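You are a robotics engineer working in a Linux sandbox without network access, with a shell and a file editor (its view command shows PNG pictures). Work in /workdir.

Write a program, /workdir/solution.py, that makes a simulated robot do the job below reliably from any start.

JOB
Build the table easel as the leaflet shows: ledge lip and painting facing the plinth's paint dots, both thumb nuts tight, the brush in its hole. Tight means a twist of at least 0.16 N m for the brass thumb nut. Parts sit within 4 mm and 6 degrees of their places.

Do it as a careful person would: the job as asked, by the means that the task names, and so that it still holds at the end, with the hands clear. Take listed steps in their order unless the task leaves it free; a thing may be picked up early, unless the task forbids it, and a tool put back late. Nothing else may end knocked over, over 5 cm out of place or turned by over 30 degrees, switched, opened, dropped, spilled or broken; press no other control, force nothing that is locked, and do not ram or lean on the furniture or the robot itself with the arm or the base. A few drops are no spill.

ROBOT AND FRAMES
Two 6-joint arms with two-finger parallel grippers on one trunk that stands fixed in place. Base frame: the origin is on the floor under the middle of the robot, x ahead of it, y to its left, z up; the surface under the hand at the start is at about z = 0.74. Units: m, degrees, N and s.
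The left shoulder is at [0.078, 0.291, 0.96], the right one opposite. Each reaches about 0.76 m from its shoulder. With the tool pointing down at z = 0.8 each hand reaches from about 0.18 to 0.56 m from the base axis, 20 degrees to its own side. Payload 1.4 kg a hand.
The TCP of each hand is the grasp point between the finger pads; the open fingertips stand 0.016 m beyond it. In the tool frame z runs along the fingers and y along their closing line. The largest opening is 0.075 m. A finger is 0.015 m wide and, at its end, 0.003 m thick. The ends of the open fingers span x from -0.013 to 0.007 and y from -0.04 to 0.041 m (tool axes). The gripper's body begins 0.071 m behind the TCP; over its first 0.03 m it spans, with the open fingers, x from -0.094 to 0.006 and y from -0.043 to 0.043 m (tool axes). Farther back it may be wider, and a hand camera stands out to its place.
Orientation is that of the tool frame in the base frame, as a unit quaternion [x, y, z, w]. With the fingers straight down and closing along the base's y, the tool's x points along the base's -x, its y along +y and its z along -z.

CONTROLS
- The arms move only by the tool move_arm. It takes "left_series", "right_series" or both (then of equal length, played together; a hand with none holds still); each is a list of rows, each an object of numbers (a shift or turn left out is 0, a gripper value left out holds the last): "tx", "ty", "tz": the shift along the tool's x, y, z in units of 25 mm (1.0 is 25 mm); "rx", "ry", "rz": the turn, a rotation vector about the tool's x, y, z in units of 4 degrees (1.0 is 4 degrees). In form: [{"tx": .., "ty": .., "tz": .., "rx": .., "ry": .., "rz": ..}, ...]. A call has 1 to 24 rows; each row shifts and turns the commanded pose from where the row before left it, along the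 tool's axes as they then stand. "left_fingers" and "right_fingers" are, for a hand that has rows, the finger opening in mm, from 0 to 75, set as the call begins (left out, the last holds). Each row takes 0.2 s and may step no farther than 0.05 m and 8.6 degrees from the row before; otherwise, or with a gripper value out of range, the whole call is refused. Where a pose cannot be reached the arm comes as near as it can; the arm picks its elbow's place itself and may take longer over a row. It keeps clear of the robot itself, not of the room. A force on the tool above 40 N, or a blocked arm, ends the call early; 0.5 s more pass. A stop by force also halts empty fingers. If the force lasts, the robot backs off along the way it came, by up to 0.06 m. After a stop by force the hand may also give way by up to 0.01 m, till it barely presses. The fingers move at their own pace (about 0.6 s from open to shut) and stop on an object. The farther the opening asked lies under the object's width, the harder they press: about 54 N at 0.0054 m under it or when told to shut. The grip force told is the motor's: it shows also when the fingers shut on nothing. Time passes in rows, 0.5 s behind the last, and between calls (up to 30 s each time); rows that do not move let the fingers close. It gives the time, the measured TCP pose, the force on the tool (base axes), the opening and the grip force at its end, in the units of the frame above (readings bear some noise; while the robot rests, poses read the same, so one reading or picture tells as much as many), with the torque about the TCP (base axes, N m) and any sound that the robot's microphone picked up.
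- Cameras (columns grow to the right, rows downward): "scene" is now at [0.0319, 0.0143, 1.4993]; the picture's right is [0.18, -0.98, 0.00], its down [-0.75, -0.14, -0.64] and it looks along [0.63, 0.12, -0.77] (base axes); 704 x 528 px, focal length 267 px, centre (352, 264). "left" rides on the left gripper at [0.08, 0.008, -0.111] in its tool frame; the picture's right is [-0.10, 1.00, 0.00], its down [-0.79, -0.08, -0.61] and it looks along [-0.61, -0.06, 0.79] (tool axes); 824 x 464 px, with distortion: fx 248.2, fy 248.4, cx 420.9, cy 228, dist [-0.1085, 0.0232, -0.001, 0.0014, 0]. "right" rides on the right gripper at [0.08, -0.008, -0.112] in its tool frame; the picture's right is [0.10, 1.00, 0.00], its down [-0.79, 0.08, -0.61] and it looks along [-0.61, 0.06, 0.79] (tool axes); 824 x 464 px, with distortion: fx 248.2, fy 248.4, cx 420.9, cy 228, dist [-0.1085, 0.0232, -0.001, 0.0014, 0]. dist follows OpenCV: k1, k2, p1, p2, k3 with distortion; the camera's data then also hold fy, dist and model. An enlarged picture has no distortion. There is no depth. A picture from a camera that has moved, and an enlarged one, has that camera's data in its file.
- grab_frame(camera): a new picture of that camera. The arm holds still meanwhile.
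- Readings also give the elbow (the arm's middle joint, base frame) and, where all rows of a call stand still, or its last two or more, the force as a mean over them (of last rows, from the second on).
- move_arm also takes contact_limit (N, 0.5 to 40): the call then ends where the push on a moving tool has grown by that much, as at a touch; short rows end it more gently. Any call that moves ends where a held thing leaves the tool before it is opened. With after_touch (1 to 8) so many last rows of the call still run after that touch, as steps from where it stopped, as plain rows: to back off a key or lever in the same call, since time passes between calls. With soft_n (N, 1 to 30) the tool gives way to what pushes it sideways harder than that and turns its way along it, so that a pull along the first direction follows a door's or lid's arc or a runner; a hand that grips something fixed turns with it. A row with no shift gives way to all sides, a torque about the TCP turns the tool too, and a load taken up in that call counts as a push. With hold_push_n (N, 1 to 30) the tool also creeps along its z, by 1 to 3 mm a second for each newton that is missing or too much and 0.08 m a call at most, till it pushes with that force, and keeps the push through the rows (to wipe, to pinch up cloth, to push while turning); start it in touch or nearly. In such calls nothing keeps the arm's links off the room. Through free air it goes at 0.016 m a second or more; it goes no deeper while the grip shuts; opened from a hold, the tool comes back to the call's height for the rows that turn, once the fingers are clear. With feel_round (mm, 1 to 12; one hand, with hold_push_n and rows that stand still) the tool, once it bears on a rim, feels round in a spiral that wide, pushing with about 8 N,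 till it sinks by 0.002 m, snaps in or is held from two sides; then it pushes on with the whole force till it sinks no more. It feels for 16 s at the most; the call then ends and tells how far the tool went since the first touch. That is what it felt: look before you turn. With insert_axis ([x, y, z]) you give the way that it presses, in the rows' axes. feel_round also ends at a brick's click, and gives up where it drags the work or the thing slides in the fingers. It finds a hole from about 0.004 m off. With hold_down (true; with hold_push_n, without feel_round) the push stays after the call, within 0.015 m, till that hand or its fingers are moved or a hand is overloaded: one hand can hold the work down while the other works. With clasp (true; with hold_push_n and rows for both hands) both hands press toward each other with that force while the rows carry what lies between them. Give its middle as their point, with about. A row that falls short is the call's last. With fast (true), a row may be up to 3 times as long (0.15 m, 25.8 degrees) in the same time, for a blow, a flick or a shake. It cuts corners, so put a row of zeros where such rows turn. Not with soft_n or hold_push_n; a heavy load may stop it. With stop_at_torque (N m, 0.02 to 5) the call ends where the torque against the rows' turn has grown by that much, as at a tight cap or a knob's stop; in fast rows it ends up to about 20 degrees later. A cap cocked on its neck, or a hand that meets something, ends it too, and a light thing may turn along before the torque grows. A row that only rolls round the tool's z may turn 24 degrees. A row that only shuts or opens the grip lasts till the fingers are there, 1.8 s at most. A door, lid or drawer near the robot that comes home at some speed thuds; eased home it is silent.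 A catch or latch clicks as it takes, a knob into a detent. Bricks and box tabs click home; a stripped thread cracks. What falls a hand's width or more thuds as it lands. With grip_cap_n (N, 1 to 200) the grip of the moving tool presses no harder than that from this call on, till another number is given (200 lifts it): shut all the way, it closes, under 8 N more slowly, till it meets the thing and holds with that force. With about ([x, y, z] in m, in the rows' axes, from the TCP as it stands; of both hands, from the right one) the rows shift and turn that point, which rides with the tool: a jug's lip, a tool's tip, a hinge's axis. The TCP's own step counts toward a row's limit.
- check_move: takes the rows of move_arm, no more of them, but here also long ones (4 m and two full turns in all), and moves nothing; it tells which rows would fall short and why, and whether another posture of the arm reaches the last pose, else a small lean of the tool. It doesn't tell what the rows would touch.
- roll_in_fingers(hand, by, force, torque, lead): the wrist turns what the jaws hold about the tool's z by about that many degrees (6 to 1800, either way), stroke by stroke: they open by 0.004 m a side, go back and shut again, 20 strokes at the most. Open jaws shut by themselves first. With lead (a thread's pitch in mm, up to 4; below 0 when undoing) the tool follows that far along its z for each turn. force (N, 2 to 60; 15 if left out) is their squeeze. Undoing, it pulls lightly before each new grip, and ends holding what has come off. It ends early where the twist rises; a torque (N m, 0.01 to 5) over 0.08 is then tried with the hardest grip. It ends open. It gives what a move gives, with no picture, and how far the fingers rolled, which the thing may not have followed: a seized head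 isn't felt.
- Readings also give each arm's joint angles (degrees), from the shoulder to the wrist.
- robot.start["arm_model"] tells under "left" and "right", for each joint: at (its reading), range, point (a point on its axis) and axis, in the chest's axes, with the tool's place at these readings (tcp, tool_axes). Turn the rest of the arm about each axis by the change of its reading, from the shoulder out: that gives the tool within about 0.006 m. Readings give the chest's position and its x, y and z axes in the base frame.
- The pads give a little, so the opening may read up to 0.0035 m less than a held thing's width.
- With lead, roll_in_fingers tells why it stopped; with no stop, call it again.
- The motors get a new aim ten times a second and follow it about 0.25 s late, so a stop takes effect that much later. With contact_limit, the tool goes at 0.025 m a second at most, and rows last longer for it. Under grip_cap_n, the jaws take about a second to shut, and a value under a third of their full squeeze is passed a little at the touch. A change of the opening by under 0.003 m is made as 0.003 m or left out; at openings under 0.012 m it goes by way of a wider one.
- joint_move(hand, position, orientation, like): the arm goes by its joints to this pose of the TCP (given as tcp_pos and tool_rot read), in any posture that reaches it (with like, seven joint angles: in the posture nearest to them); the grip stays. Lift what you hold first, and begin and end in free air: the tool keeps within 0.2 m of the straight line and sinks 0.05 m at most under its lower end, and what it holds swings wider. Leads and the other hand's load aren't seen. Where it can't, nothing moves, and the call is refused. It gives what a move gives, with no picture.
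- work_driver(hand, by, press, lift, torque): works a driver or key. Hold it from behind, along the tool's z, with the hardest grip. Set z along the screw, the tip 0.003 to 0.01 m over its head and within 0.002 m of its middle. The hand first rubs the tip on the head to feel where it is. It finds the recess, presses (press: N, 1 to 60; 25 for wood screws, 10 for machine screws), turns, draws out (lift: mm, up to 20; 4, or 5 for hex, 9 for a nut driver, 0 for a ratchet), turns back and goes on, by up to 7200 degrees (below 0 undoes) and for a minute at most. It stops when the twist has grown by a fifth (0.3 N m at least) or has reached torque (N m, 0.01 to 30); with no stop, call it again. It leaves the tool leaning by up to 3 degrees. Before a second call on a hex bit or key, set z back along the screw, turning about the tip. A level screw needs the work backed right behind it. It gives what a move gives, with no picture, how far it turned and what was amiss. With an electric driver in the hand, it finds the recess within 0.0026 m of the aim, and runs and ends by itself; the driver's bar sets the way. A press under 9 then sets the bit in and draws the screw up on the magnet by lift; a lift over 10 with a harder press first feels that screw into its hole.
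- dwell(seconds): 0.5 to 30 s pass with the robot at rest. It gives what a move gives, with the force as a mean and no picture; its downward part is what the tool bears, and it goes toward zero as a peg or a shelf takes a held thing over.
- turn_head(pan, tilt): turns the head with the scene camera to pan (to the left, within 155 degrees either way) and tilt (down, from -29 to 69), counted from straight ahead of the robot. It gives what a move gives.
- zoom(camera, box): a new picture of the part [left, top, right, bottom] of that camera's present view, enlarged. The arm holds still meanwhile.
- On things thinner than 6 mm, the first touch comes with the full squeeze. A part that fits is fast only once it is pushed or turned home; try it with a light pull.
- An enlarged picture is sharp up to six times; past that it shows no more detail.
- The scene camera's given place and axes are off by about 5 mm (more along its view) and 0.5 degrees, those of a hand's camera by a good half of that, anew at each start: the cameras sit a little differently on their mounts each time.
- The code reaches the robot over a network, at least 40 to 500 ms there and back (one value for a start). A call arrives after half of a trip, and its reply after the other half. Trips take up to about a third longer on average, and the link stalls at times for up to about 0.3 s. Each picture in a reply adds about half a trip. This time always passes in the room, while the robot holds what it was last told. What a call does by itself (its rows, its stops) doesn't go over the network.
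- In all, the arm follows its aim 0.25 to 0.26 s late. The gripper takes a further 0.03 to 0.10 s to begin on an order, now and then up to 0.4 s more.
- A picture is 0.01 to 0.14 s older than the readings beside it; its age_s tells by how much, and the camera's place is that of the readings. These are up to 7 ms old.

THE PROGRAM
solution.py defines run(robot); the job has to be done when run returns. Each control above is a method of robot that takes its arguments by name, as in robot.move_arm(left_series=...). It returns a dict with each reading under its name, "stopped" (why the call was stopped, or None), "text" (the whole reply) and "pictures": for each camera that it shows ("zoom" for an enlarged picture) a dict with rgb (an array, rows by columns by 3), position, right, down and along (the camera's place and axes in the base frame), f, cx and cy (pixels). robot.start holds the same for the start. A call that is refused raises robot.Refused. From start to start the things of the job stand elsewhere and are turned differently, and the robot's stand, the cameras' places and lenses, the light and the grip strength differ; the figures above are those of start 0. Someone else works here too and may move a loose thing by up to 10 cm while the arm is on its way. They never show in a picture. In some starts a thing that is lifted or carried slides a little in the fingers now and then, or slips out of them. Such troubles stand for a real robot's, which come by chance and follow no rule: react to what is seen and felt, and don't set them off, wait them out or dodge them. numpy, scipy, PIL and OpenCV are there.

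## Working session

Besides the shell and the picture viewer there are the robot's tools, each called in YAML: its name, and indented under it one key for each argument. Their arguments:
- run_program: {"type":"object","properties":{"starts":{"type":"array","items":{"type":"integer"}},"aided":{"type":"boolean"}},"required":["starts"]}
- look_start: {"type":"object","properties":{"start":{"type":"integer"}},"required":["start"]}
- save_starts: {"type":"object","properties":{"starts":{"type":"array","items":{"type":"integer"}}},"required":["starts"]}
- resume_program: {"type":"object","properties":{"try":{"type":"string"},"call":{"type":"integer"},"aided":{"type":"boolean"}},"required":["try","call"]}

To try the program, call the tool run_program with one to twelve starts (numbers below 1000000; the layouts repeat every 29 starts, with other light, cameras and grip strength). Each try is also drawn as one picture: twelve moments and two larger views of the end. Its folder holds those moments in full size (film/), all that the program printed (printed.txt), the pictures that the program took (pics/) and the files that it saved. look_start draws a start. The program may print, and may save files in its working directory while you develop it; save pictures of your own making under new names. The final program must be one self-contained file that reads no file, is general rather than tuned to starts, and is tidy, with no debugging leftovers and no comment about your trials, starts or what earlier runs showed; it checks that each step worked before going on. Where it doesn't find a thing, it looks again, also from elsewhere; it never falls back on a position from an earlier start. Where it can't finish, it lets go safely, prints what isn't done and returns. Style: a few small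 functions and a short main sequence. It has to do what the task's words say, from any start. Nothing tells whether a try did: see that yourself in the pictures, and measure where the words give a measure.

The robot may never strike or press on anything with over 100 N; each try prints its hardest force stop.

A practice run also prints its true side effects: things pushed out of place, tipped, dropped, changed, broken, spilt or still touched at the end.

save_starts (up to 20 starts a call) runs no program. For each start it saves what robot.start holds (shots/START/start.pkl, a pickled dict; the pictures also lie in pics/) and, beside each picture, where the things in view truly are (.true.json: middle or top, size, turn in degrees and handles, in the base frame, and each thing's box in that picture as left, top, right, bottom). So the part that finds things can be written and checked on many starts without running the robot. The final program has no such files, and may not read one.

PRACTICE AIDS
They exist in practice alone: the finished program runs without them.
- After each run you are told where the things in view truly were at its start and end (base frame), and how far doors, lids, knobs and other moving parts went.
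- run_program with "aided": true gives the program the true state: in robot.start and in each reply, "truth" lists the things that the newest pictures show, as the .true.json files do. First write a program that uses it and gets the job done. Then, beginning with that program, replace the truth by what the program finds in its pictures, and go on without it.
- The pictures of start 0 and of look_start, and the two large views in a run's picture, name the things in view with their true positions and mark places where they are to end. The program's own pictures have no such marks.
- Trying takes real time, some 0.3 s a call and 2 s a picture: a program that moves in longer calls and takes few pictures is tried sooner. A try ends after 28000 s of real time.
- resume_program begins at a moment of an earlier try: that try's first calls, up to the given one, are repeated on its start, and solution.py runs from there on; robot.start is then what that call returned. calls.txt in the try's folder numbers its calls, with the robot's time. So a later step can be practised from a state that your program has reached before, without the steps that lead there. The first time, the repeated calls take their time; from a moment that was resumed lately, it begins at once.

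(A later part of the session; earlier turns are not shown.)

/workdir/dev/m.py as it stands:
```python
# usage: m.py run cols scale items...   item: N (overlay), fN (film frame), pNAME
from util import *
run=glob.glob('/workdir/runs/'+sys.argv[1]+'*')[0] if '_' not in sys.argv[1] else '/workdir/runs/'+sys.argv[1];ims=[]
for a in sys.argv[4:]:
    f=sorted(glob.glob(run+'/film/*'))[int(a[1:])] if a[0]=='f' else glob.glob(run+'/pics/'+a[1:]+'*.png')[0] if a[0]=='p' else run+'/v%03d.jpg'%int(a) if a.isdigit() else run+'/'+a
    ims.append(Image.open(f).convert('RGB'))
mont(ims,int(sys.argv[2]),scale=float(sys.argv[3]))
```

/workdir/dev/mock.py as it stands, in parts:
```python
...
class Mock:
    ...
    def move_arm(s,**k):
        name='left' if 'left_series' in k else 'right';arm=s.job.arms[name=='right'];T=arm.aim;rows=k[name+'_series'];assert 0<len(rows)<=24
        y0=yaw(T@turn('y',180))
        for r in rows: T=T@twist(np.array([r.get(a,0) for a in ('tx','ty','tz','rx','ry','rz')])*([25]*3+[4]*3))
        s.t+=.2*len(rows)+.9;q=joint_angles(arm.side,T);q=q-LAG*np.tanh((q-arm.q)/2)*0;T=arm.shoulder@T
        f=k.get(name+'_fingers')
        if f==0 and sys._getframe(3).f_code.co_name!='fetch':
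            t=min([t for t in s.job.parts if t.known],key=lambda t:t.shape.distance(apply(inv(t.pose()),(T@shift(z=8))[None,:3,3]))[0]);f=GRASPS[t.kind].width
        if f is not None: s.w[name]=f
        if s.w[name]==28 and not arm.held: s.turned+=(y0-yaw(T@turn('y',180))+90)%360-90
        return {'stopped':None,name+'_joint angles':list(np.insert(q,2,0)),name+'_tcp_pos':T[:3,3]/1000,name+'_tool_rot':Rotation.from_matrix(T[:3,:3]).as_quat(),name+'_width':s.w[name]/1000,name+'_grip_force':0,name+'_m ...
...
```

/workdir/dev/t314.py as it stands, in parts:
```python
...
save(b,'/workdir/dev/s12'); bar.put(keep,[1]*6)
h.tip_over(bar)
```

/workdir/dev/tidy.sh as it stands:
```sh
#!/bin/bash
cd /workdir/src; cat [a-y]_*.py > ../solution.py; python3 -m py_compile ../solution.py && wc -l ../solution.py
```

```bash
cd /workdir/dev; ./tidy.sh; ls ../runs | tail -1; cut -c1-170 ../runs/052*/log.txt | grep -v "settle\|obs plinth left\|obs plinth right\|obs upright\|obs canvas" | head -150
```

```text
1968 ../solution.py
052_start314
[344 0s] STEP 0 g [] cpu 1
[345 0s]   obs plinth scene v1 OK 0.92 [0.1 0.3 0.0 -0.1 0.1 0.1] -> [374.9 94.5 766.0]
[374 668s]   obs plinth scene v10 OK 0.90 [-0.0 -0.0 0.0 -0.1 0.1 -0.0] -> [373.7 94.5 766.0]
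[374 668s] CAL left [0.4 0.1 0.5 0.1 -0.1 -0.0 0.0 0.1 0.2 -1.0 0.9 -0.7 -0.1 0.6 0.4 0.4 0.0 0.5] [373.7 94.5 766.0]
[374 668s] STEP 1 g [] cpu 6
[375 668s]   obs plinth scene v11 OK 0.92 [-0.0 -0.0 0.0 -0.1 0.1 -0.0] -> [373.7 94.5 766.0]
[404 726s]   obs plinth scene v20 OK 0.93 [-0.0 -0.0 -0.0 -0.1 0.1 -0.0] -> [372.7 94.0 766.0]
[404 726s] CAL right [0.5 -0.0 0.8 -0.4 -0.4 -0.0 -0.0 -0.0 0.3 1.0 -0.5 -1.3 0.1 0.6 0.3 0.4 -0.0 0.8] [372.7 94.0 766.0]
[404 726s] STEP 2 fit ['clamp bar'] cpu 10
[405 726s]   search clamp bar scene v21 0.76 [353.0 369.0 782.2 26.4 83.6 -22.4]
[406 726s]   search clamp bar scene v22 0.60 [353.0 369.0 782.2 26.4 83.6 -22.4]
[406 726s]   search clamp bar scene v21 0.40 None
[410 726s]   search clamp bar scene v23 0.76 [360.0 377.9 781.0 20.5 81.0 -28.9]
[411 726s]   search clamp bar scene v27 0.60 [360.0 377.9 781.0 20.5 81.0 -28.9]
[411 726s]   search clamp bar scene v23 0.48 None
[412 740s]   watch left True [288.6 424.4 1139.3]
[413 740s]   search clamp bar left v28 0.65 [352.3 371.3 781.9 26.9 86.2 -23.6]
[414 740s]   search clamp bar left v29 0.65 [353.3 371.4 780.5 28.8 84.9 -20.1]
[417 747s]   obs clamp bar left v30 OK 0.76 [0.2 1.3 -2.7 -0.1 -0.4 0.1] -> [352.9 371.9 778.9]
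[420 754s] TROUBLE the clamp bar stood on its edge ['attempt', 'fit', 'pick', 'tip_over']
[421 754s]   search clamp bar left v31 0.64 [338.8 383.6 767.3 1.7 -4.2 -31.8]
[422 754s]   search clamp bar left v32 0.84 [338.5 383.4 767.3 -5.7 -2.2 148.0]
[422 754s]   choose clamp bar [338.5 383.4 767.3] 0.0 0.2 left tilt 15 skew 0
[425 763s]   obs clamp bar left v33 OK 0.75 [-0.4 1.1 2.0 1.0 -0.5 0.5] -> [337.9 384.1 768.8]
[427 766s]   obs clamp bar left v34 OK 0.74 [-0.1 0.3 0.1 0.5 -0.1 0.1] -> [338.1 384.2 768.8]
[431 772s]   obs clamp bar left v35 OK 0.76 [0.3 -0.4 0.9 -1.6 1.1 -0.4] -> [338.1 383.1 803.3]
[432 772s]     side 0.81
[432 772s]     side 0.80
[432 772s]     side 0.81
[432 772s]     side 0.79
[432 772s]     side 0.74
[432 772s]     side 0.79
[433 772s]   obs clamp bar left v37 OK 0.81 [0.1 -0.5 0.9 -0.9 -0.8 -0.1] -> [338.3 382.6 804.0]
[433 772s] SIDE clamp bar tilt 162
[433 772s] PICKED clamp bar left w 31.4 [0.4 -1.1 -7.6]
[434 772s]   obs plinth scene v38 OK 0.90 [-0.0 0.1 -0.1 -0.1 0.1 -0.0] -> [372.8 93.9 766.0]
[434 772s] MEETING left [303.3 114.5 1166.8] [3.7 -8.6 -3.4] [-2.4 9.5 2.0] [0.0 -29.3 9.0] [0.4 -1.1 -7.6]
[437 781s]   obs clamp bar left v39 OK 0.76 [0.3 -0.6 -0.4 2.0 0.6 -1.1] -> [300.3 112.6 1162.2]
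[439 786s]   obs clamp bar right v40 OK 0.82 [0.5 -0.2 -0.4 -2.1 -0.5 0.3] -> [300.7 112.5 1162.0]
[441 789s]   obs clamp bar right v41 OK 0.81 [-3.2 3.6 2.5 0.2 -0.1 1.5] -> [298.7 115.4 1163.6]
[448 799s]   obs clamp bar right v42 OK 0.86 [-1.4 -1.5 0.7 0.2 0.0 0.5] -> [298.7 115.2 1164.0]
[448 799s] HANDED clamp bar right w 31.4 [-0.2 -28.0 7.6] 4.43474469153
[451 812s]   obs clamp bar right v43 OK 0.97 [-0.2 -1.9 1.9 -1.5 0.5 -0.0] -> [260.7 101.8 786.8]
[455 820s] SETDOWN clamp bar [260.8 105.4 747.6 0.0 0.0 179.2]
[455 820s] SETDOWN clamp bar [260.8 105.4 747.6 0.0 0.0 179.2]
[455 820s]   choose clamp bar [260.8 105.4 747.6] 0.0 1.7 left tilt 15 skew 0
[459 833s]   obs clamp bar left v44 OK 0.77 [-1.3 -3.5 1.8 0.1 0.1 -0.4] -> [259.9 103.4 748.8]
[461 835s]   obs clamp bar left v45 OK 0.73 [-0.8 -1.6 0.6 -0.1 0.2 -0.0] -> [259.9 103.4 748.9]
[465 841s]   obs clamp bar left v46 OK 0.92 [-0.6 -0.7 0.8 -0.4 -0.1 0.4] -> [259.4 104.8 783.4]
[466 841s]     side 0.61
[466 841s]     side 0.60
[466 841s]     side 0.60
[466 841s]     side 0.87
[466 841s]     side 0.87
[466 841s]     side 0.87
[466 841s] SIDE clamp bar tilt 14
[466 841s] PICKED clamp bar left w 31.1 [-0.2 -4.7 9.9]
[467 841s]   obs plinth scene v48 OK 0.83 [-0.5 -1.0 0.2 -0.0 0.1 -0.0] -> [373.1 94.5 766.0]
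[469 846s]   obs clamp bar left v49 OK 0.89 [-0.4 -0.0 0.3 -0.0 -0.2 0.1] -> [397.1 95.4 973.4]
[470 850s]   watch right True [201.0 -147.1 1060.1]
[473 850s]   obs clamp bar left v50 OK 0.88 [-0.3 0.0 0.3 0.0 -0.2 0.1] -> [397.2 95.4 973.4]
[473 850s]   obs clamp bar right v51 OK 0.91 [-0.1 0.5 -1.5 -0.3 0.3 -0.0] -> [397.0 95.3 972.6]
[473 850s]   obs clamp bar scene v52 OK 0.88 [-1.4 -1.4 0.1 0.0 0.4 0.0] -> [396.7 94.6 972.5]
[473 850s]   inspect clamp bar 3 [-2.1 -0.1 71.5] [-0.5 -0.2 -0.3]
[477 854s]   obs clamp bar left v53 OK 0.84 [-0.4 0.2 0.6 0.0 -0.1 0.0] -> [398.1 93.7 966.1]
[477 854s]   obs clamp bar right v54 OK 0.91 [-0.1 1.1 -0.6 -0.1 0.1 0.1] -> [398.1 93.7 966.0]
[477 854s]   obs clamp bar scene v55 OK 0.84 [-0.8 0.0 -0.0 -0.0 0.2 0.2] -> [398.0 93.7 965.8]
[477 854s]   inspect clamp bar 3 [-0.6 -1.0 64.8] [-0.4 0.0 -0.4]
[483 861s]   obs clamp bar left v56 OK 0.77 [-0.4 0.2 0.8 0.2 0.0 -0.0] -> [398.2 95.1 938.8]
[483 861s]   obs clamp bar right v57 OK 0.89 [0.0 0.9 0.5 -0.0 -0.0 0.1] -> [398.2 95.2 938.8]
[483 861s]   obs clamp bar scene v58 OK 0.75 [-0.7 -0.4 -0.2 0.1 0.1 0.1] -> [398.0 95.0 938.5]
[483 861s]   inspect clamp bar 3 [0.3 0.6 37.5] [-0.4 -0.2 -0.1]
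[484 864s]   press [23] {} -> [-0.1 0.7 21.3] [-0.1 -0.1 -0.1] [0.4, -1.3, -0.2]
[487 864s]   obs clamp bar left v59 OK 0.77 [-0.4 0.4 0.9 0.1 -0.0 -0.0] -> [397.5 95.0 922.7]
[487 864s]   obs clamp bar right v60 OK 0.84 [0.2 0.7 0.5 0.1 -0.0 0.1] -> [397.5 95.0 922.7]
[487 864s]   obs clamp bar scene v61 OK 0.74 [-0.4 -0.2 -0.5 -0.0 0.2 0.1] -> [397.4 94.9 922.5]
[487 864s]   inspect clamp bar 3 [0.1 -0.0 21.5] [-0.1 -0.2 -0.4]
[490 864s]   obs clamp bar left v62 OK 0.76 [-0.4 0.3 0.8 0.1 -0.0 -0.0] -> [397.5 94.9 922.5]
[490 864s]   obs clamp bar right v63 OK 0.84 [0.1 0.8 0.8 0.2 -0.0 0.1] -> [397.5 95.0 922.6]
[490 864s]   obs clamp bar scene v64 OK 0.75 [-0.4 -0.1 -0.3 0.0 0.1 0.1] -> [397.4 94.9 922.5]
[490 864s]   inspect clamp bar 3 [0.3 0.8 21.5] [-0.1 -0.2 -0.2]
[491 869s]   press [9 0 0] {} -> [0.7 0.3 11.5] [0.0 0.2 -0.0] [0.6, -0.7, 0.1]
[492 871s]   press [-2] {} -> [0.7 0.5 1.5] [0.2 0.4 -0.1] [0.5, -0.4, 0.1]
[493 877s]   rub [1.5 4.0] -> [0.0 0.8 0.3] [-0.2 -0.2 -0.2] [3.5, -1.6, -0.3]
[494 878s]   press [-2] {} -> [1.2 0.7 -0.6] [0.2 0.1 -0.1] [0.9, -0.7, 2.5]
[497 878s]   obs clamp bar left v65 OK 1.00 [-0.4 0.0 0.0 0.1 -0.0 -0.0] -> [398.3 94.8 900.4]
[497 878s]   obs clamp bar right v66 OK 0.87 [1.1 1.2 2.0 0.2 -0.0 0.0] -> [398.4 94.9 900.8]
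[497 878s]   obs clamp bar scene v67 OK 0.92 [-0.1 0.1 0.2 -0.0 0.1 0.1] -> [398.5 94.9 900.8]
[497 878s]   inspect clamp bar 3 [1.3 0.4 -0.2] [0.1 0.1 -0.2]
[503 884s]   obs clamp bar left v68 OK 0.90 [1.3 -0.4 1.3 0.7 -0.0 -0.1] -> [397.6 94.4 901.3]
[503 884s]   obs clamp bar right v69 OK 0.91 [1.2 1.2 1.8 -0.4 0.1 -0.1] -> [397.7 94.7 902.0]
[503 884s]   obs clamp bar scene v70 OK 0.93 [-0.1 0.1 -0.4 -0.0 0.2 0.2] -> [397.6 94.7 901.8]
[503 884s]   inspect clamp bar 3 [-0.8 -0.2 0.8] [0.0 -0.2 0.2]
[503 884s] SEATED clamp bar [24.2 -0.2 135.8] [0.8 0.2 0.8 0.0 -0.2 0.2]
[503 884s] TEST confirm
[503 884s] STEP 3 g [<<run_path>.Thing object at 0x7fc07783e780>] cpu 38
[506 884s]   obs clamp bar left v71 FAIL 0.38 [-0.3 -0.1 0.2 0.3 -0.0 0.6] -> [408.3 107.7 901.8]
[506 884s]   obs clamp bar right v72 FAIL 0.35 [-0.8 -0.5 -3.0 -0.2 0.1 -0.2] -> [408.3 107.7 901.8]
[506 884s]   obs clamp bar scene v73 FAIL 0.35 [-0.2 -0.0 -0.1 0.0 -0.0 0.0] -> [408.3 107.7 901.8]
[506 884s]   inspect clamp bar 0 [-0.8 -0.3 0.8] [0.0 -0.2 0.2]
[508 889s]   obs plinth scene v74 FAIL 0.31 [-2.5 -4.1 -0.4 0.1 -0.1 -0.2] -> [384.3 104.9 766.0]
[510 894s]   obs plinth scene v75 OK 0.88 [-11.3 -10.5 0.2 -0.1 0.1 -7.0] -> [373.0 94.7 766.0]
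[511 898s]   watch left True [237.1 127.2 1080.7]
[513 898s]   obs clamp bar left v76 OK 0.93 [1.6 -0.5 -1.2 0.1 0.3 0.2] -> [398.5 93.9 901.1]
[513 898s]   obs clamp bar scene v77 OK 0.88 [-0.3 1.1 -0.5 -0.2 -0.1 -0.2] -> [398.2 94.9 900.8]
[513 898s]   inspect clamp bar 2 [0.0 0.3 -0.2] [-0.0 -0.4 0.3]
[513 898s] SEATED clamp bar [25.1 0.3 134.8] [-0.1 -0.3 -0.2 -0.0 -0.4 0.3]
[513 898s] TEST threaded
[513 898s] STEP 4 fit ['clamp bar'] cpu 39
[513 898s]   choose clamp bar [398.2 94.9 900.8] 0.0 0.2 left tilt 15 skew 0
[516 904s]   obs clamp bar left v78 OK 0.92 [0.3 -0.7 -0.4 0.1 -0.3 -0.1] -> [398.4 94.7 900.7]
[518 906s]   obs clamp bar left v79 OK 0.94 [-0.9 -1.5 0.1 0.0 -0.1 -0.3] -> [398.3 94.7 900.7]
[522 912s]   obs clamp bar left v80 OK 0.77 [-0.5 1.0 1.2 -0.4 -0.5 0.1] -> [399.2 95.8 932.4]
[522 912s] PICKED clamp bar left w 31.1 [-0.2 -2.1 8.0]
[523 912s]   obs plinth scene v81 OK 0.88 [-0.2 0.0 0.0 -0.1 0.0 -0.0] -> [373.1 94.7 766.0]
[524 914s]   press [16.4 0.0 0.0] {} -> [0.5 -0.2 12.7] [-0.4 -0.1 -0.5] [1.2, -0.3, 0.2]
[525 916s]   press [-2  0  0] {} -> [1.2 -0.0 0.2] [-0.3 0.4 -0.5] [0.8, 0.2, 2.8]
[530 921s]   obs clamp bar left v82 OK 0.95 [1.4 0.1 0.4 0.1 -0.1 -0.4] -> [398.6 94.6 901.0]
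[530 921s]   obs clamp bar scene v83 OK 0.98 [-0.3 -0.4 -0.1 0.1 0.4 0.2] -> [398.5 94.5 900.7]
[530 921s]   inspect clamp bar 2 [0.0 -0.2 -0.3] [0.0 -0.3 -0.4]
[530 921s] SEATED clamp bar [25.1 -0.2 134.7] [-0.1 0.2 -0.3 0.0 -0.3 -0.4]
```

```bash
cd /workdir/dev; export OMP_NUM_THREADS=1 OPENBLAS_NUM_THREADS=1; sed -i "s/co_name!='fetch'/co_name!='hook'/" mock.py; (python3 mock.py 6 > /tmp/mk.txt 2>&1 &) ; sed -e 's#^save(b.*#bar.put(keep,[1]*6)#' -e 's#^h.tip_over(bar)#h.fetch(b.parts[9])#' t314.py > t314b.py; python3 t314b.py | tail -1; sleep 20; cat /tmp/mk.txt | cut -c1-400; ./tidy.sh; cp ../solution.py solution_053.py; rm -rf src_053; cp -r ../src src_053; awk 'length>130' ../solution.py | wc -l; grep -n "#" ../solution.py | grep -v "# -----" | cut -c1-170; grep -n "open(\|pickle\|truth" ../solution.py
```

```text
right [ 21.05  61.75  54.03  56.75  92.87 -89.14] [ 572.99 -158.57  796.37] z [ 0.14 -0.   -0.99] y [-0.93 -0.34 -0.13]
A nut is tightened to 0.45 N m.
A nut is tightened to 0.84 N m.
The easel is built.
6 [425.  95.]  up:R0.8 up:R1.5 sp:L5.2 sp:R5.2 le:L3.6 ca:L0.3 cl:L0.2 ra:L0.1 nu:L1.3 [l 13 165] nu:R2.9 [l 13 142] br:R0.3 | 707s cpu 46
1968 ../solution.py
3
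121:        self.edges = np.zeros((0, 5, 3))  # point, direction, the normals of both faces, number of the feature
122:        self.features, self.plain = 0, []  # plain: patches of points where no hole is to be seen
123:        self.spots, self.spot_colours = np.zeros((0, 2, 3)), np.zeros(0, int)  # point and normal
505:        self.fallen, self.tried = False, {'left': 0, 'right': 0}  # tried: how often a hand has used each grasp
506:        self.mirages = []  # places where it seemed to lie, but which no hand gets to
674:OVERTURNED = {'nut': (shift(z=2) @ turn('x', 180), 0.07), 'clamp bar': (turn('x', 180), 0.09)}  # with a bonus on the score
682:LIMITS = np.array([[-148, -88, 2, -88, 2, -118], [80, 118, 175, 88, 178, 118]], float)  # the first keeps off the trunk
685:LAG = np.array([0.35, 0.65, 0.6, 0.6, 0.3, 0.35])  # how far friction holds a moving joint behind its aim
687:WRIST_SHIFT = np.array([[4.2, 0, -0.77], [0, 2.9, 0], [0, -0.77, 0]])  # what the arm makes up for a degree's wrist error
903:        if miss() > within + 4:  # something is in the way
1019:        if kind == 'spacer':  # either end may count as its top
1095:SURE = {'upright': 0.66, 'brush': 0.58}  # the score of a match that is to be believed, where it is not the usual one
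1316:IN_HAND = np.array([1.5, 0.4, 1.5, 0.8, 1.5, 0.8])  # how a part may lie when it is gripped, in the tool's axes
1317:SLID = np.array([5, 0.3, 5, 0.6, 7, 0.6])  # and how it may slide in the fingers later
1318:REGRASP = 10  # the cost of setting a part down to take it anew
1319:WORK_X = 365.0  # the plinth is drawn this near, to bring the whole easel within reach
1595:    takers, rim = (), 0  # the fitted things that the part in hand is to go into or over, and the height where it meets them
1753:            if norm(miss[:2]) < 8 and 20 < miss[2] < fitting.depth and norm(miss[3:]) < 20:  # it is on the uprights already
1785:TIGHT = 0.3  # N m beyond the friction of a free nut
1791:    fast = ()  # the nuts that are tight
```

run_program:
  starts: [320,321,323,325,327,329,331,333,336,340,343,345]

```text
start 320: the program ran to its end; ended at 1397 s after 765 calls; force stops 0; side effects: none; picture: runs/053_start320/film.png
truly, at the start (base frame, m): easel upright middle [0.375, -0.308, 0.764], turned -89.0 degrees; square spacer middle [0.353, -0.036, 0.752], turned 79.0 degrees; easel upright middle [0.435, -0.308, 0.764], turned -89.0 degrees; square spacer middle [0.505, -0.325, 0.76], turned -90.0 degrees; easel ledge middle [0.349, 0.312, 0.766], turned -93.0 degrees; painted canvas middle [0.575, 0.3, 0.798], turned -93.0 degrees; grooved clamp bar middle [0.43, 0.308, 0.764], turned -93.0 degrees; top rail middle [0.499, 0.304, 0.761], turned -93.0 degrees; chubby brush middle [0.575, -0.365, 0.815], turned -90.0 degrees; brass thumb nut middle [0.455, -0.151, 0.747], turned 18.0 degrees; brass thumb nut middle [0.662, -0.326, 0.747], turned 98.0 degrees; upright board middle [0.455, -0.305, 0.755], turned -90.0 degrees; easel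 plinth middle [0.475, -0.005, 0.753], turned -90.0 degrees; ledge board middle [0.445, 0.307, 0.751], turned -93.0 degrees
truly, at the end (base frame, m): easel upright middle [0.372, 0.08, 0.849], turned -1.0 degrees; square spacer middle [0.372, 0.08, 0.778], turned 1.0 degrees; easel upright middle [0.374, -0.09, 0.849], turned -1.0 degrees; square spacer middle [0.374, -0.09, 0.778], turned 91.0 degrees; easel ledge middle [0.362, -0.005, 0.8], turned -89.0 degrees; painted canvas middle [0.373, -0.005, 0.848], turned -90.0 degrees; grooved clamp bar middle [0.373, -0.005, 0.901], turned -89.0 degrees; top rail middle [0.372, -0.005, 0.931], turned 91.0 degrees; chubby brush middle [0.304, -0.091, 0.813], turned 68.0 degrees; brass thumb nut middle [0.374, -0.09, 0.943], turned 78.0 degrees; brass thumb nut middle [0.372, 0.08, 0.943], turned 43.0 degrees; upright board middle [0.455, -0.305, 0.755], turned -90.0 degrees
A nut is tightened to 0.33 N m.
A nut is tightened to 0.34 N m.
The easel is built.

start 321: the program ran to its end; ended at 1415 s after 773 calls; force stops 0; side effects: none; picture: runs/053_start321/film.png
truly, at the start (base frame, m): easel upright middle [0.332, -0.239, 0.764], turned -111.0 degrees; square spacer middle [0.256, -0.261, 0.76], turned 0.0 degrees; easel upright middle [0.392, -0.234, 0.764], turned -111.0 degrees; square spacer middle [0.435, -0.259, 0.76], turned -177.0 degrees; easel ledge middle [0.306, 0.421, 0.766], turned -93.0 degrees; painted canvas middle [0.533, 0.41, 0.798], turned -93.0 degrees; grooved clamp bar middle [0.387, 0.417, 0.764], turned -93.0 degrees; top rail middle [0.457, 0.414, 0.761], turned -93.0 degrees; chubby brush middle [0.536, -0.278, 0.815], turned -85.0 degrees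; brass thumb nut middle [0.764, -0.216, 0.747], turned -43.0 degrees; brass thumb nut middle [0.529, -0.198, 0.755], turned -85.0 degrees; easel plinth middle [0.425, 0.095, 0.753], turned -90.0 degrees; upright board middle [0.412, -0.229, 0.755], turned -85.0 degrees; ledge board middle [0.402, 0.416, 0.751], turned -93.0 degrees
truly, at the end (base frame, m): easel upright middle [0.367, 0.181, 0.849], turned 88.0 degrees; easel upright middle [0.366, 0.011, 0.849], turned 88.0 degrees; easel ledge middle [0.356, 0.096, 0.8], turned -90.0 degrees; painted canvas middle [0.367, 0.096, 0.848], turned -90.0 degrees; grooved clamp bar middle [0.367, 0.096, 0.901], turned 90.0 degrees; top rail middle [0.366, 0.096, 0.931], turned 90.0 degrees; chubby brush middle [0.296, 0.011, 0.813], turned 77.0 degrees; brass thumb nut middle [0.367, 0.181, 0.943], turned -91.0 degrees; brass thumb nut middle [0.366, 0.011, 0.943], turned 168.0 degrees; ledge board middle [0.402, 0.416, 0.751], turned -93.0 degrees; upright board middle [0.411, -0.229, 0.755], turned -85.0 degrees
A nut is tightened to 0.37 N m.
Setback: the nut was out of reach.
Setback: the nut was out of reach.
A nut is tightened to 0.32 N m.
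The easel is built.

start 323: the program ran to its end; ended at 1446 s after 659 calls; force stops 0; side effects: none; picture: runs/053_start323/film.png
truly, at the start (base frame, m): easel upright middle [0.325, -0.158, 0.764], turned -44.0 degrees; square spacer middle [0.231, 0.124, 0.752], turned 46.0 degrees; easel upright middle [0.385, -0.158, 0.764], turned -44.0 degrees; square spacer middle [0.455, -0.175, 0.76], turned -90.0 degrees; easel ledge middle [0.302, 0.449, 0.766], turned -95.0 degrees; painted canvas middle [0.529, 0.43, 0.798], turned -95.0 degrees; grooved clamp bar middle [0.383, 0.443, 0.764], turned -95.0 degrees; top rail middle [0.453, 0.437, 0.761], turned -95.0 degrees; chubby brush middle [0.525, -0.215, 0.815], turned -90.0 degrees; brass thumb nut middle [0.267, -0.161, 0.755], turned -115.0 degrees; brass thumb nut middle [0.623, -0.21, 0.747], turned 130.0 degrees; easel plinth middle [0.425, 0.145, 0.753], turned -90.0 degrees; upright board middle [0.405, -0.155, 0.755], turned -90.0 degrees; ledge board middle [0.398, 0.441, 0.751], turned -95.0 degrees
truly, at the end (base frame, m): easel upright middle [0.394, 0.06, 0.849], turned 0.0 degrees; square spacer middle [0.393, 0.23, 0.778], turned -179.0 degrees; easel upright middle [0.393, 0.23, 0.849], turned 90.0 degrees; square spacer middle [0.395, 0.06, 0.778], turned -179.0 degrees; easel ledge middle [0.239, 0.188, 0.75], turned 90.0 degrees; painted canvas middle [0.529, 0.43, 0.798], turned -95.0 degrees; grooved clamp bar middle [0.383, 0.443, 0.764], turned -95.0 degrees; top rail middle [0.453, 0.437, 0.761], turned -95.0 degrees; chubby brush middle [0.525, -0.215, 0.815], turned -90.0 degrees; brass thumb nut middle [0.267, -0.161, 0.755], turned -115.0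 degrees; brass thumb nut middle [0.623, -0.21, 0.747], turned 130.0 degrees; ledge board middle [0.398, 0.441, 0.751], turned -95.0 degrees; upright board middle [0.405, -0.155, 0.755], turned -90.0 degrees
Setback: no grasp brings the ledge to its seat.
Setback: no grasp brings the ledge to its seat.
Setback: the ledge cannot change hands.
Setback: no grasp brings the ledge to its seat.
Setback: no grasp brings the ledge to its seat.
Setback: no grasp brings the ledge to its seat.
Setback: the ledge cannot change hands.
Stopped: the ledge cannot change hands. Not done: ledge, canvas, clamp bar, top rail, first nut, second nut, brush, moving the hands away

start 325: the program ran to its end; ended at 1462 s after 788 calls; force stops 0; side effects: none; picture: runs/053_start325/film.png
truly, at the start (base frame, m): easel upright middle [0.325, -0.208, 0.764], turned -101.0 degrees; square spacer middle [0.623, -0.35, 0.752], turned 97.0 degrees; easel upright middle [0.385, -0.208, 0.764], turned -101.0 degrees; square spacer middle [0.429, -0.21, 0.76], turned 51.0 degrees; easel ledge middle [0.3, 0.382, 0.766], turned -94.0 degrees; painted canvas middle [0.526, 0.366, 0.798], turned -94.0 degrees; grooved clamp bar middle [0.367, 0.389, 0.764], turned 85.0 degrees; top rail middle [0.45, 0.371, 0.761], turned -94.0 degrees; chubby brush middle [0.525, -0.265, 0.815], turned -90.0 degrees; brass thumb nut middle [0.554, -0.032, 0.747], turned 63.0 degrees; brass thumb nut middle [0.572, -0.283, 0.752], turned -97.0 degrees; easel plinth middle [0.425, 0.095, 0.753], turned -90.0 degrees; ledge board middle [0.395, 0.375, 0.751], turned -94.0 degrees; upright board middle [0.405, -0.205, 0.755], turned -90.0 degrees
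truly, at the end (base frame, m): easel upright middle [0.379, 0.18, 0.849], turned 89.0 degrees; easel upright middle [0.38, 0.01, 0.849], turned -1.0 degrees; easel ledge middle [0.369, 0.095, 0.8], turned -90.0 degrees; painted canvas middle [0.38, 0.095, 0.848], turned -90.0 degrees; grooved clamp bar middle [0.38, 0.096, 0.901], turned -90.0 degrees; top rail middle [0.379, 0.095, 0.931], turned -89.0 degrees; chubby brush middle [0.31, 0.01, 0.813], turned -66.0 degrees; brass thumb nut middle [0.38, 0.01, 0.943], turned -171.0 degrees; brass thumb nut middle [0.379, 0.181, 0.943], turned 144.0 degrees; ledge board middle [0.395, 0.375, 0.751], turned -94.0 degrees; upright board middle [0.404, -0.205, 0.755], turned -90.0 degrees
A nut is tightened to 0.32 N m.
Setback: the nut was out of reach.
Setback: the nut was not where it had been.
Setback: the nut was out of reach.
A nut is tightened to 0.31 N m.
The easel is built.

start 327: the program ran to its end; ended at 1564 s after 827 calls; force stops 0; side effects: none; picture: runs/053_start327/film.png
truly, at the start (base frame, m): easel upright middle [0.375, -0.308, 0.764], turned -95.0 degrees; square spacer middle [0.747, -0.324, 0.752], turned 150.0 degrees; easel upright middle [0.435, -0.308, 0.764], turned -95.0 degrees; square spacer middle [0.505, -0.325, 0.76], turned -90.0 degrees; easel ledge middle [0.355, 0.312, 0.766], turned -102.0 degrees; painted canvas middle [0.577, 0.264, 0.798], turned -102.0 degrees; grooved clamp bar middle [0.446, 0.322, 0.764], turned 70.0 degrees; top rail middle [0.503, 0.28, 0.761], turned -102.0 degrees; chubby brush middle [0.575, -0.365, 0.815], turned -90.0 degrees; brass thumb nut middle [0.547, -0.169, 0.752], turned 171.0 degrees; brass thumb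 nut middle [0.667, -0.345, 0.747], turned 128.0 degrees; easel plinth middle [0.475, -0.005, 0.753], turned -90.0 degrees; ledge board middle [0.449, 0.292, 0.751], turned -102.0 degrees; upright board middle [0.455, -0.305, 0.755], turned -90.0 degrees
truly, at the end (base frame, m): easel upright middle [0.373, 0.078, 0.849], turned 89.0 degrees; square spacer middle [0.373, 0.079, 0.778], turned -180.0 degrees; easel upright middle [0.374, -0.092, 0.849], turned -1.0 degrees; square spacer middle [0.374, -0.092, 0.778], turned 90.0 degrees; easel ledge middle [0.363, -0.006, 0.8], turned -90.0 degrees; painted canvas middle [0.373, -0.006, 0.848], turned -90.0 degrees; grooved clamp bar middle [0.374, -0.006, 0.901], turned -89.0 degrees; top rail middle [0.373, -0.007, 0.931], turned 91.0 degrees; chubby brush middle [0.305, -0.093, 0.813], turned 47.0 degrees; brass thumb nut middle [0.374, -0.092, 0.943], turned 11.0 degrees; brass thumb nut middle [0.373, 0.078, 0.943], turned 91.0 degrees; upright board middle [0.455, -0.305, 0.755], turned -90.0 degrees
Setback: the spacer slipped out of the fingers.
A nut is tightened to 0.31 N m.
A nut is tightened to 0.31 N m.
The easel is built.

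start 329: the program ran to its end; ended at 1421 s after 757 calls; force stops 0; side effects: none; picture: runs/053_start329/film.png
truly, at the start (base frame, m): easel upright middle [0.316, -0.267, 0.764], turned -86.0 degrees; square spacer middle [0.248, -0.007, 0.752], turned -177.0 degrees; easel upright middle [0.376, -0.266, 0.764], turned -86.0 degrees; square spacer middle [0.419, -0.231, 0.76], turned 112.0 degrees; easel ledge middle [0.312, 0.367, 0.766], turned 95.0 degrees; painted canvas middle [0.525, 0.348, 0.798], turned -87.0 degrees; grooved clamp bar middle [0.379, 0.341, 0.764], turned -87.0 degrees; top rail middle [0.449, 0.344, 0.761], turned -87.0 degrees; chubby brush middle [0.517, -0.321, 0.815], turned -89.0 degrees; brass thumb nut middle [0.541, -0.085, 0.747], turned 38.0 degrees; brass thumb nut middle [0.598, -0.272, 0.747], turned 132.0 degrees; ledge board middle [0.394, 0.342, 0.751], turned -87.0 degrees; upright board middle [0.396, -0.263, 0.755], turned -89.0 degrees
truly, at the end (base frame, m): easel upright middle [0.38, -0.039, 0.849], turned -2.0 degrees; square spacer middle [0.381, 0.131, 0.778], turned -1.0 degrees; easel upright middle [0.381, 0.131, 0.849], turned -1.0 degrees; square spacer middle [0.38, -0.039, 0.778], turned 180.0 degrees; easel ledge middle [0.369, 0.046, 0.8], turned -90.0 degrees; painted canvas middle [0.38, 0.046, 0.848], turned -91.0 degrees; grooved clamp bar middle [0.381, 0.046, 0.901], turned 90.0 degrees; top rail middle [0.381, 0.045, 0.931], turned 90.0 degrees; chubby brush middle [0.31, -0.039, 0.813], turned 42.0 degrees; brass thumb nut middle [0.381, 0.131, 0.943], turned -126.0 degrees; brass thumb nut middle [0.38, -0.039, 0.943], turned 5.0 degrees; upright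 board middle [0.396, -0.263, 0.755], turned -89.0 degrees; ledge board middle [0.394, 0.342, 0.751], turned -87.0 degrees
A nut is tightened to 0.31 N m.
A nut is tightened to 0.35 N m.
The easel is built.

start 331: the program ran to its end; ended at 1352 s after 738 calls; force stops 0; side effects: none; picture: runs/053_start331/film.png
truly, at the start (base frame, m): easel upright middle [0.323, -0.213, 0.764], turned -46.0 degrees; square spacer middle [0.556, -0.317, 0.76], turned 84.0 degrees; easel upright middle [0.382, -0.216, 0.764], turned -46.0 degrees; square spacer middle [0.423, -0.253, 0.76], turned -150.0 degrees; easel ledge middle [0.299, 0.388, 0.766], turned -89.0 degrees; painted canvas middle [0.525, 0.394, 0.798], turned -89.0 degrees; grooved clamp bar middle [0.38, 0.39, 0.764], turned -89.0 degrees; top rail middle [0.449, 0.392, 0.761], turned -89.0 degrees; chubby brush middle [0.52, -0.279, 0.815], turned -92.0 degrees; brass thumb nut middle [0.249, -0.197, 0.755], turned 131.0 degrees; brass thumb nut middle [0.612, -0.209, 0.747], turned -39.0 degrees; easel plinth middle [0.425, 0.095, 0.753], turned -90.0 degrees; ledge board middle [0.395, 0.391, 0.751], turned -89.0 degrees; upright board middle [0.403, -0.214, 0.755], turned -92.0 degrees; easel leaflet middle [0.71, 0.112, 0.873], turned -82.0 degrees
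truly, at the end (base frame, m): easel upright middle [0.377, 0.182, 0.849], turned 88.0 degrees; easel upright middle [0.376, 0.012, 0.849], turned 88.0 degrees; easel ledge middle [0.365, 0.097, 0.8], turned -90.0 degrees; painted canvas middle [0.377, 0.096, 0.848], turned -90.0 degrees; grooved clamp bar middle [0.376, 0.097, 0.901], turned 90.0 degrees; top rail middle [0.377, 0.096, 0.931], turned -90.0 degrees; chubby brush middle [0.305, 0.012, 0.813], turned -10.0 degrees; brass thumb nut middle [0.377, 0.182, 0.943], turned 20.0 degrees; brass thumb nut middle [0.376, 0.012, 0.943], turned -164.0 degrees; ledge board middle [0.395, 0.391, 0.751], turned -89.0 degrees; upright board middle [0.402, -0.214, 0.755], turned -92.0 degrees
A nut is tightened to 0.31 N m.
A nut is tightened to 0.31 N m.
The easel is built.

start 333: the program ran to its end; ended at 1628 s after 764 calls; force stops 0; side effects: none; picture: runs/053_start333/film.png
truly, at the start (base frame, m): easel upright middle [0.325, -0.258, 0.764], turned -149.0 degrees; square spacer middle [0.269, -0.046, 0.752], turned 50.0 degrees; easel upright middle [0.385, -0.258, 0.764], turned -149.0 degrees; square spacer middle [0.429, -0.306, 0.76], turned -80.0 degrees; easel ledge middle [0.322, 0.37, 0.766], turned 77.0 degrees; painted canvas middle [0.536, 0.345, 0.798], turned -90.0 degrees; grooved clamp bar middle [0.414, 0.315, 0.764], turned -90.0 degrees; top rail middle [0.46, 0.345, 0.761], turned -90.0 degrees; chubby brush middle [0.525, -0.315, 0.815], turned -90.0 degrees; brass thumb nut middle [0.281, 0.01, 0.747], turned 70.0 degrees; brass thumb nut middle [0.563, -0.285, 0.755], turned 127.0 degrees; easel plinth middle [0.425, 0.045, 0.753], turned -90.0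 degrees; ledge board middle [0.405, 0.345, 0.751], turned -90.0 degrees; upright board middle [0.405, -0.255, 0.755], turned -90.0 degrees
truly, at the end (base frame, m): easel upright middle [0.385, 0.131, 0.849], turned -1.0 degrees; easel upright middle [0.385, -0.039, 0.849], turned 88.0 degrees; easel ledge middle [0.373, 0.046, 0.8], turned -90.0 degrees; painted canvas middle [0.384, 0.046, 0.848], turned -91.0 degrees; grooved clamp bar middle [0.384, 0.046, 0.901], turned 90.0 degrees; top rail middle [0.385, 0.045, 0.931], turned -90.0 degrees; chubby brush middle [0.315, -0.039, 0.813], turned 89.0 degrees; brass thumb nut middle [0.384, 0.131, 0.943], turned 125.0 degrees; brass thumb nut middle [0.385, -0.039, 0.943], turned -61.0 degrees; upright board middle [0.405, -0.255, 0.755], turned -90.0 degrees; ledge board middle [0.405, 0.345, 0.751], turned -90.0 degrees
A nut is tightened to 0.36 N m.
A nut is tightened to 0.36 N m.
The easel is built.

start 336: the program ran to its end; ended at 1523 s after 721 calls; force stops 0; side effects: none; picture: runs/053_start336/film.png
truly, at the start (base frame, m): easel upright middle [0.275, -0.308, 0.764], turned -52.0 degrees; square spacer middle [0.494, -0.124, 0.752], turned 53.0 degrees; easel upright middle [0.335, -0.308, 0.764], turned -52.0 degrees; square spacer middle [0.39, -0.277, 0.76], turned 98.0 degrees; easel ledge middle [0.253, 0.33, 0.766], turned -101.0 degrees; painted canvas middle [0.476, 0.287, 0.798], turned -101.0 degrees; grooved clamp bar middle [0.333, 0.315, 0.764], turned -101.0 degrees; top rail middle [0.401, 0.302, 0.761], turned -101.0 degrees; chubby brush middle [0.475, -0.365, 0.815], turned -90.0 degrees; brass thumb nut middle [0.231, -0.299, 0.755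], turned -178.0 degrees; brass thumb nut middle [0.574, -0.314, 0.747], turned -37.0 degrees; easel plinth middle [0.375, -0.005, 0.753], turned -90.0 degrees; upright board middle [0.355, -0.305, 0.755], turned -90.0 degrees; ledge board middle [0.347, 0.312, 0.751], turned -101.0 degrees; easel leaflet middle [0.698, 0.042, 0.873], turned -99.0 degrees
truly, at the end (base frame, m): easel upright middle [0.4, 0.08, 0.849], turned -2.0 degrees; square spacer middle [0.4, 0.08, 0.778], turned 0.0 degrees; easel upright middle [0.4, -0.09, 0.849], turned -1.0 degrees; square spacer middle [0.4, -0.09, 0.778], turned -90.0 degrees; easel ledge middle [0.389, -0.005, 0.8], turned -90.0 degrees; painted canvas middle [0.4, -0.006, 0.848], turned -90.0 degrees; grooved clamp bar middle [0.4, -0.005, 0.901], turned 90.0 degrees; top rail middle [0.4, -0.006, 0.931], turned 90.0 degrees; chubby brush middle [0.33, -0.09, 0.813], turned 25.0 degrees; brass thumb nut middle [0.4, 0.08, 0.943], turned -131.0 degrees; brass thumb nut middle [0.4, -0.09, 0.943], turned -11.0 degrees; upright board middle [0.355, -0.305, 0.755], turned -90.0 degrees; ledge board middle [0.347, 0.312, 0.751], turned -101.0 degrees
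A nut is tightened to 0.31 N m.
A nut is tightened to 0.35 N m.
The easel is built.

start 340: the program ran to its end; ended at 1695 s after 943 calls; force stops 0; side effects: none; picture: runs/053_start340/film.png
truly, at the start (base frame, m): easel upright middle [0.375, -0.308, 0.764], turned -96.0 degrees; square spacer middle [0.299, -0.129, 0.752], turned -146.0 degrees; easel upright middle [0.435, -0.308, 0.764], turned -96.0 degrees; square spacer middle [0.498, -0.26, 0.76], turned 150.0 degrees; easel ledge middle [0.352, 0.277, 0.766], turned -90.0 degrees; painted canvas middle [0.579, 0.277, 0.798], turned -90.0 degrees; grooved clamp bar middle [0.433, 0.277, 0.764], turned -90.0 degrees; top rail middle [0.503, 0.277, 0.761], turned -90.0 degrees; chubby brush middle [0.575, -0.365, 0.815], turned -90.0 degrees; brass thumb nut middle [0.333, -0.062, 0.747], turned -166.0 degrees; brass thumb nut middle [0.622, -0.284, 0.751], turned -80.0 degrees; upright board middle [0.455, -0.305, 0.755], turned -90.0 degrees; easel plinth middle [0.475, -0.005, 0.753], turned -90.0 degrees; ledge board middle [0.448, 0.277, 0.751], turned -90.0 degrees
truly, at the end (base frame, m): easel upright middle [0.383, 0.083, 0.849], turned -1.0 degrees; square spacer middle [0.383, 0.083, 0.778], turned -90.0 degrees; easel upright middle [0.381, -0.087, 0.849], turned -2.0 degrees; easel ledge middle [0.371, -0.002, 0.8], turned -91.0 degrees; painted canvas middle [0.383, -0.001, 0.848], turned -91.0 degrees; grooved clamp bar middle [0.383, -0.002, 0.901], turned 89.0 degrees; top rail middle [0.383, -0.002, 0.931], turned 90.0 degrees; chubby brush middle [0.311, -0.087, 0.813], turned -48.0 degrees; brass thumb nut middle [0.383, 0.083, 0.943],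 turned -171.0 degrees; brass thumb nut middle [0.381, -0.087, 0.943], turned -140.0 degrees; upright board middle [0.455, -0.305, 0.755], turned -90.0 degrees
A nut is tightened to 0.38 N m.
Setback: the nut was out of reach.
Setback: the nut was not found.
Setback: the nut was out of reach.
Setback: the nut was not found.
A nut is tightened to 0.32 N m.
The easel is built.

start 343: the program ran to its end; ended at 1514 s after 820 calls; force stops 0; side effects: none; picture: runs/053_start343/film.png
truly, at the start (base frame, m): easel upright middle [0.275, -0.208, 0.764], turned -85.0 degrees; square spacer middle [0.249, -0.058, 0.756], turned -139.0 degrees; easel upright middle [0.335, -0.208, 0.764], turned -85.0 degrees; square spacer middle [0.39, -0.212, 0.76], turned 77.0 degrees; easel ledge middle [0.259, 0.395, 0.766], turned -90.0 degrees; painted canvas middle [0.486, 0.395, 0.798], turned -90.0 degrees; grooved clamp bar middle [0.34, 0.395, 0.764], turned -90.0 degrees; top rail middle [0.41, 0.395, 0.761], turned -90.0 degrees; chubby brush middle [0.475, -0.265, 0.815], turned -90.0 degrees; brass thumb nut middle [0.576, -0.359, 0.747], turned 125.0 degrees; brass thumb nut middle [0.566, -0.181, 0.747], turned 131.0 degrees; upright board middle [0.355, -0.205, 0.755], turned -90.0 degrees; easel plinth middle [0.375, 0.095, 0.753], turned -90.0 degrees; ledge board middle [0.355, 0.395, 0.751], turned -90.0 degrees; easel leaflet middle [0.709, 0.143, 0.873], turned -103.0 degrees
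truly, at the end (base frame, m): easel upright middle [0.4, 0.179, 0.849], turned -3.0 degrees; square spacer middle [0.398, 0.01, 0.778], turned 89.0 degrees; easel upright middle [0.398, 0.01, 0.849], turned -2.0 degrees; easel ledge middle [0.388, 0.095, 0.8], turned -91.0 degrees; painted canvas middle [0.399, 0.094, 0.848], turned -91.0 degrees; grooved clamp bar middle [0.399, 0.094, 0.901], turned 89.0 degrees; top rail middle [0.398, 0.095, 0.931], turned 89.0 degrees; chubby brush middle [0.328, 0.01, 0.813], turned 5.0 degrees; brass thumb nut middle [0.398, 0.01, 0.943], turned 154.0 degrees; brass thumb nut middle [0.4, 0.179, 0.943], turned 61.0 degrees; ledge board middle [0.355, 0.395, 0.751], turned -90.0 degrees; upright board middle [0.355, -0.205, 0.755], turned -90.0 degrees
Setback: the spacer was out of reach.
Setback: the spacer was not where it had been.
A nut is tightened to 0.36 N m.
Setback: the right arm stopped: stopped in row 8 (right hand): the held thing left the tool; the commanded pose is now the measured one.
A nut is tightened to 0.31 N m.
The easel is built.

start 345: the program ran to its end; ended at 1523 s after 831 calls; force stops 0; side effects: none; picture: runs/053_start345/film.png
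truly, at the start (base frame, m): easel upright middle [0.425, -0.258, 0.764], turned -88.0 degrees; square spacer middle [0.406, -0.038, 0.752], turned 179.0 degrees; easel upright middle [0.485, -0.258, 0.764], turned -88.0 degrees; square spacer middle [0.537, -0.297, 0.76], turned 150.0 degrees; easel ledge middle [0.409, 0.345, 0.766], turned -90.0 degrees; painted canvas middle [0.636, 0.345, 0.798], turned -90.0 degrees; grooved clamp bar middle [0.49, 0.345, 0.764], turned -90.0 degrees; top rail middle [0.56, 0.345, 0.761], turned -90.0 degrees; chubby brush middle [0.625, -0.315, 0.815], turned -90.0 degrees; brass thumb nut middle [0.586, -0.398, 0.754], turned -176.0 degrees; brass thumb nut middle [0.72, -0.304, 0.747], turned -136.0 degrees; easel plinth middle [0.525, 0.045, 0.753], turned -90.0 degrees; ledge board middle [0.505, 0.345, 0.751], turned -90.0 degrees; upright board middle [0.505, -0.255, 0.755], turned -90.0 degrees
truly, at the end (base frame, m): easel upright middle [0.385, -0.04, 0.849], turned -1.0 degrees; easel upright middle [0.385, 0.13, 0.849], turned -2.0 degrees; easel ledge middle [0.374, 0.045, 0.8], turned -90.0 degrees; painted canvas middle [0.385, 0.046, 0.848], turned -91.0 degrees; grooved clamp bar middle [0.385, 0.045, 0.901], turned 90.0 degrees; top rail middle [0.384, 0.045, 0.931], turned 90.0 degrees; chubby brush middle [0.315, -0.04, 0.813], turned -17.0 degrees; brass thumb nut middle [0.385, -0.04, 0.943], turned -170.0 degrees; brass thumb nut middle [0.385, 0.13, 0.943], turned 78.0 degrees; upright board middle [0.506, -0.254, 0.755], turned -90.0 degrees
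A nut is tightened to 0.32 N m.
A nut is tightened to 0.36 N m.
The easel is built.
```

```bash
cd /workdir/dev; cmp ../solution.py solution_053.py && echo same; ls ../runs/053_start323/film; python3 m.py 053_start323 3 0.7 f5 f6 f7 f8 f9 f11; cp /tmp/m.png /tmp/m1.png; ls -d ../runs/*_start* | awk -F'start' '$2%29==4' | tr '\n' ' '; for r in $(ls -d ../runs/04[4-9]_start* | awk -F'start' '$2%29==4'); do echo $r; grep -h "PLINTH\|choose ledge\|SETDOWN ledge" $r/log.txt 2>/dev/null | cut -c1-140; done
```

```text
same
00_0s.png
01_44s.png
02_89s.png
03_151s.png
04_216s.png
05_345s.png
06_481s.png
07_695s.png
08_819s.png
09_1014s.png
10_1186s.png
11_1446s.png
../runs/005_start4 ../runs/029_start4 ../runs/030_start4 ../runs/031_start4 ../runs/032_start4 ../runs/033_start33 ../runs/038_start62 ../runs/043_start149 ../runs/044_start149 ../runs/045_start149 ../runs/046_start178 ../runs/049_start265 ../runs/053_start323 ../runs/044_start149
../runs/045_start149
../runs/046_start178
[89 167s] PLINTH [352.3 140.7 766.0 0.0 0.0 1.0]
[256 436s]   choose ledge [311.8 446.3 761.5] 0.0 4.2 left tilt 5 skew 0
../runs/049_start265
[90 168s] PLINTH [363.8 145.7 766.0 0.0 0.0 0.7]
[285 500s]   choose ledge [313.9 449.3 763.5] 0.0 3.8 left tilt 5 skew 0
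```

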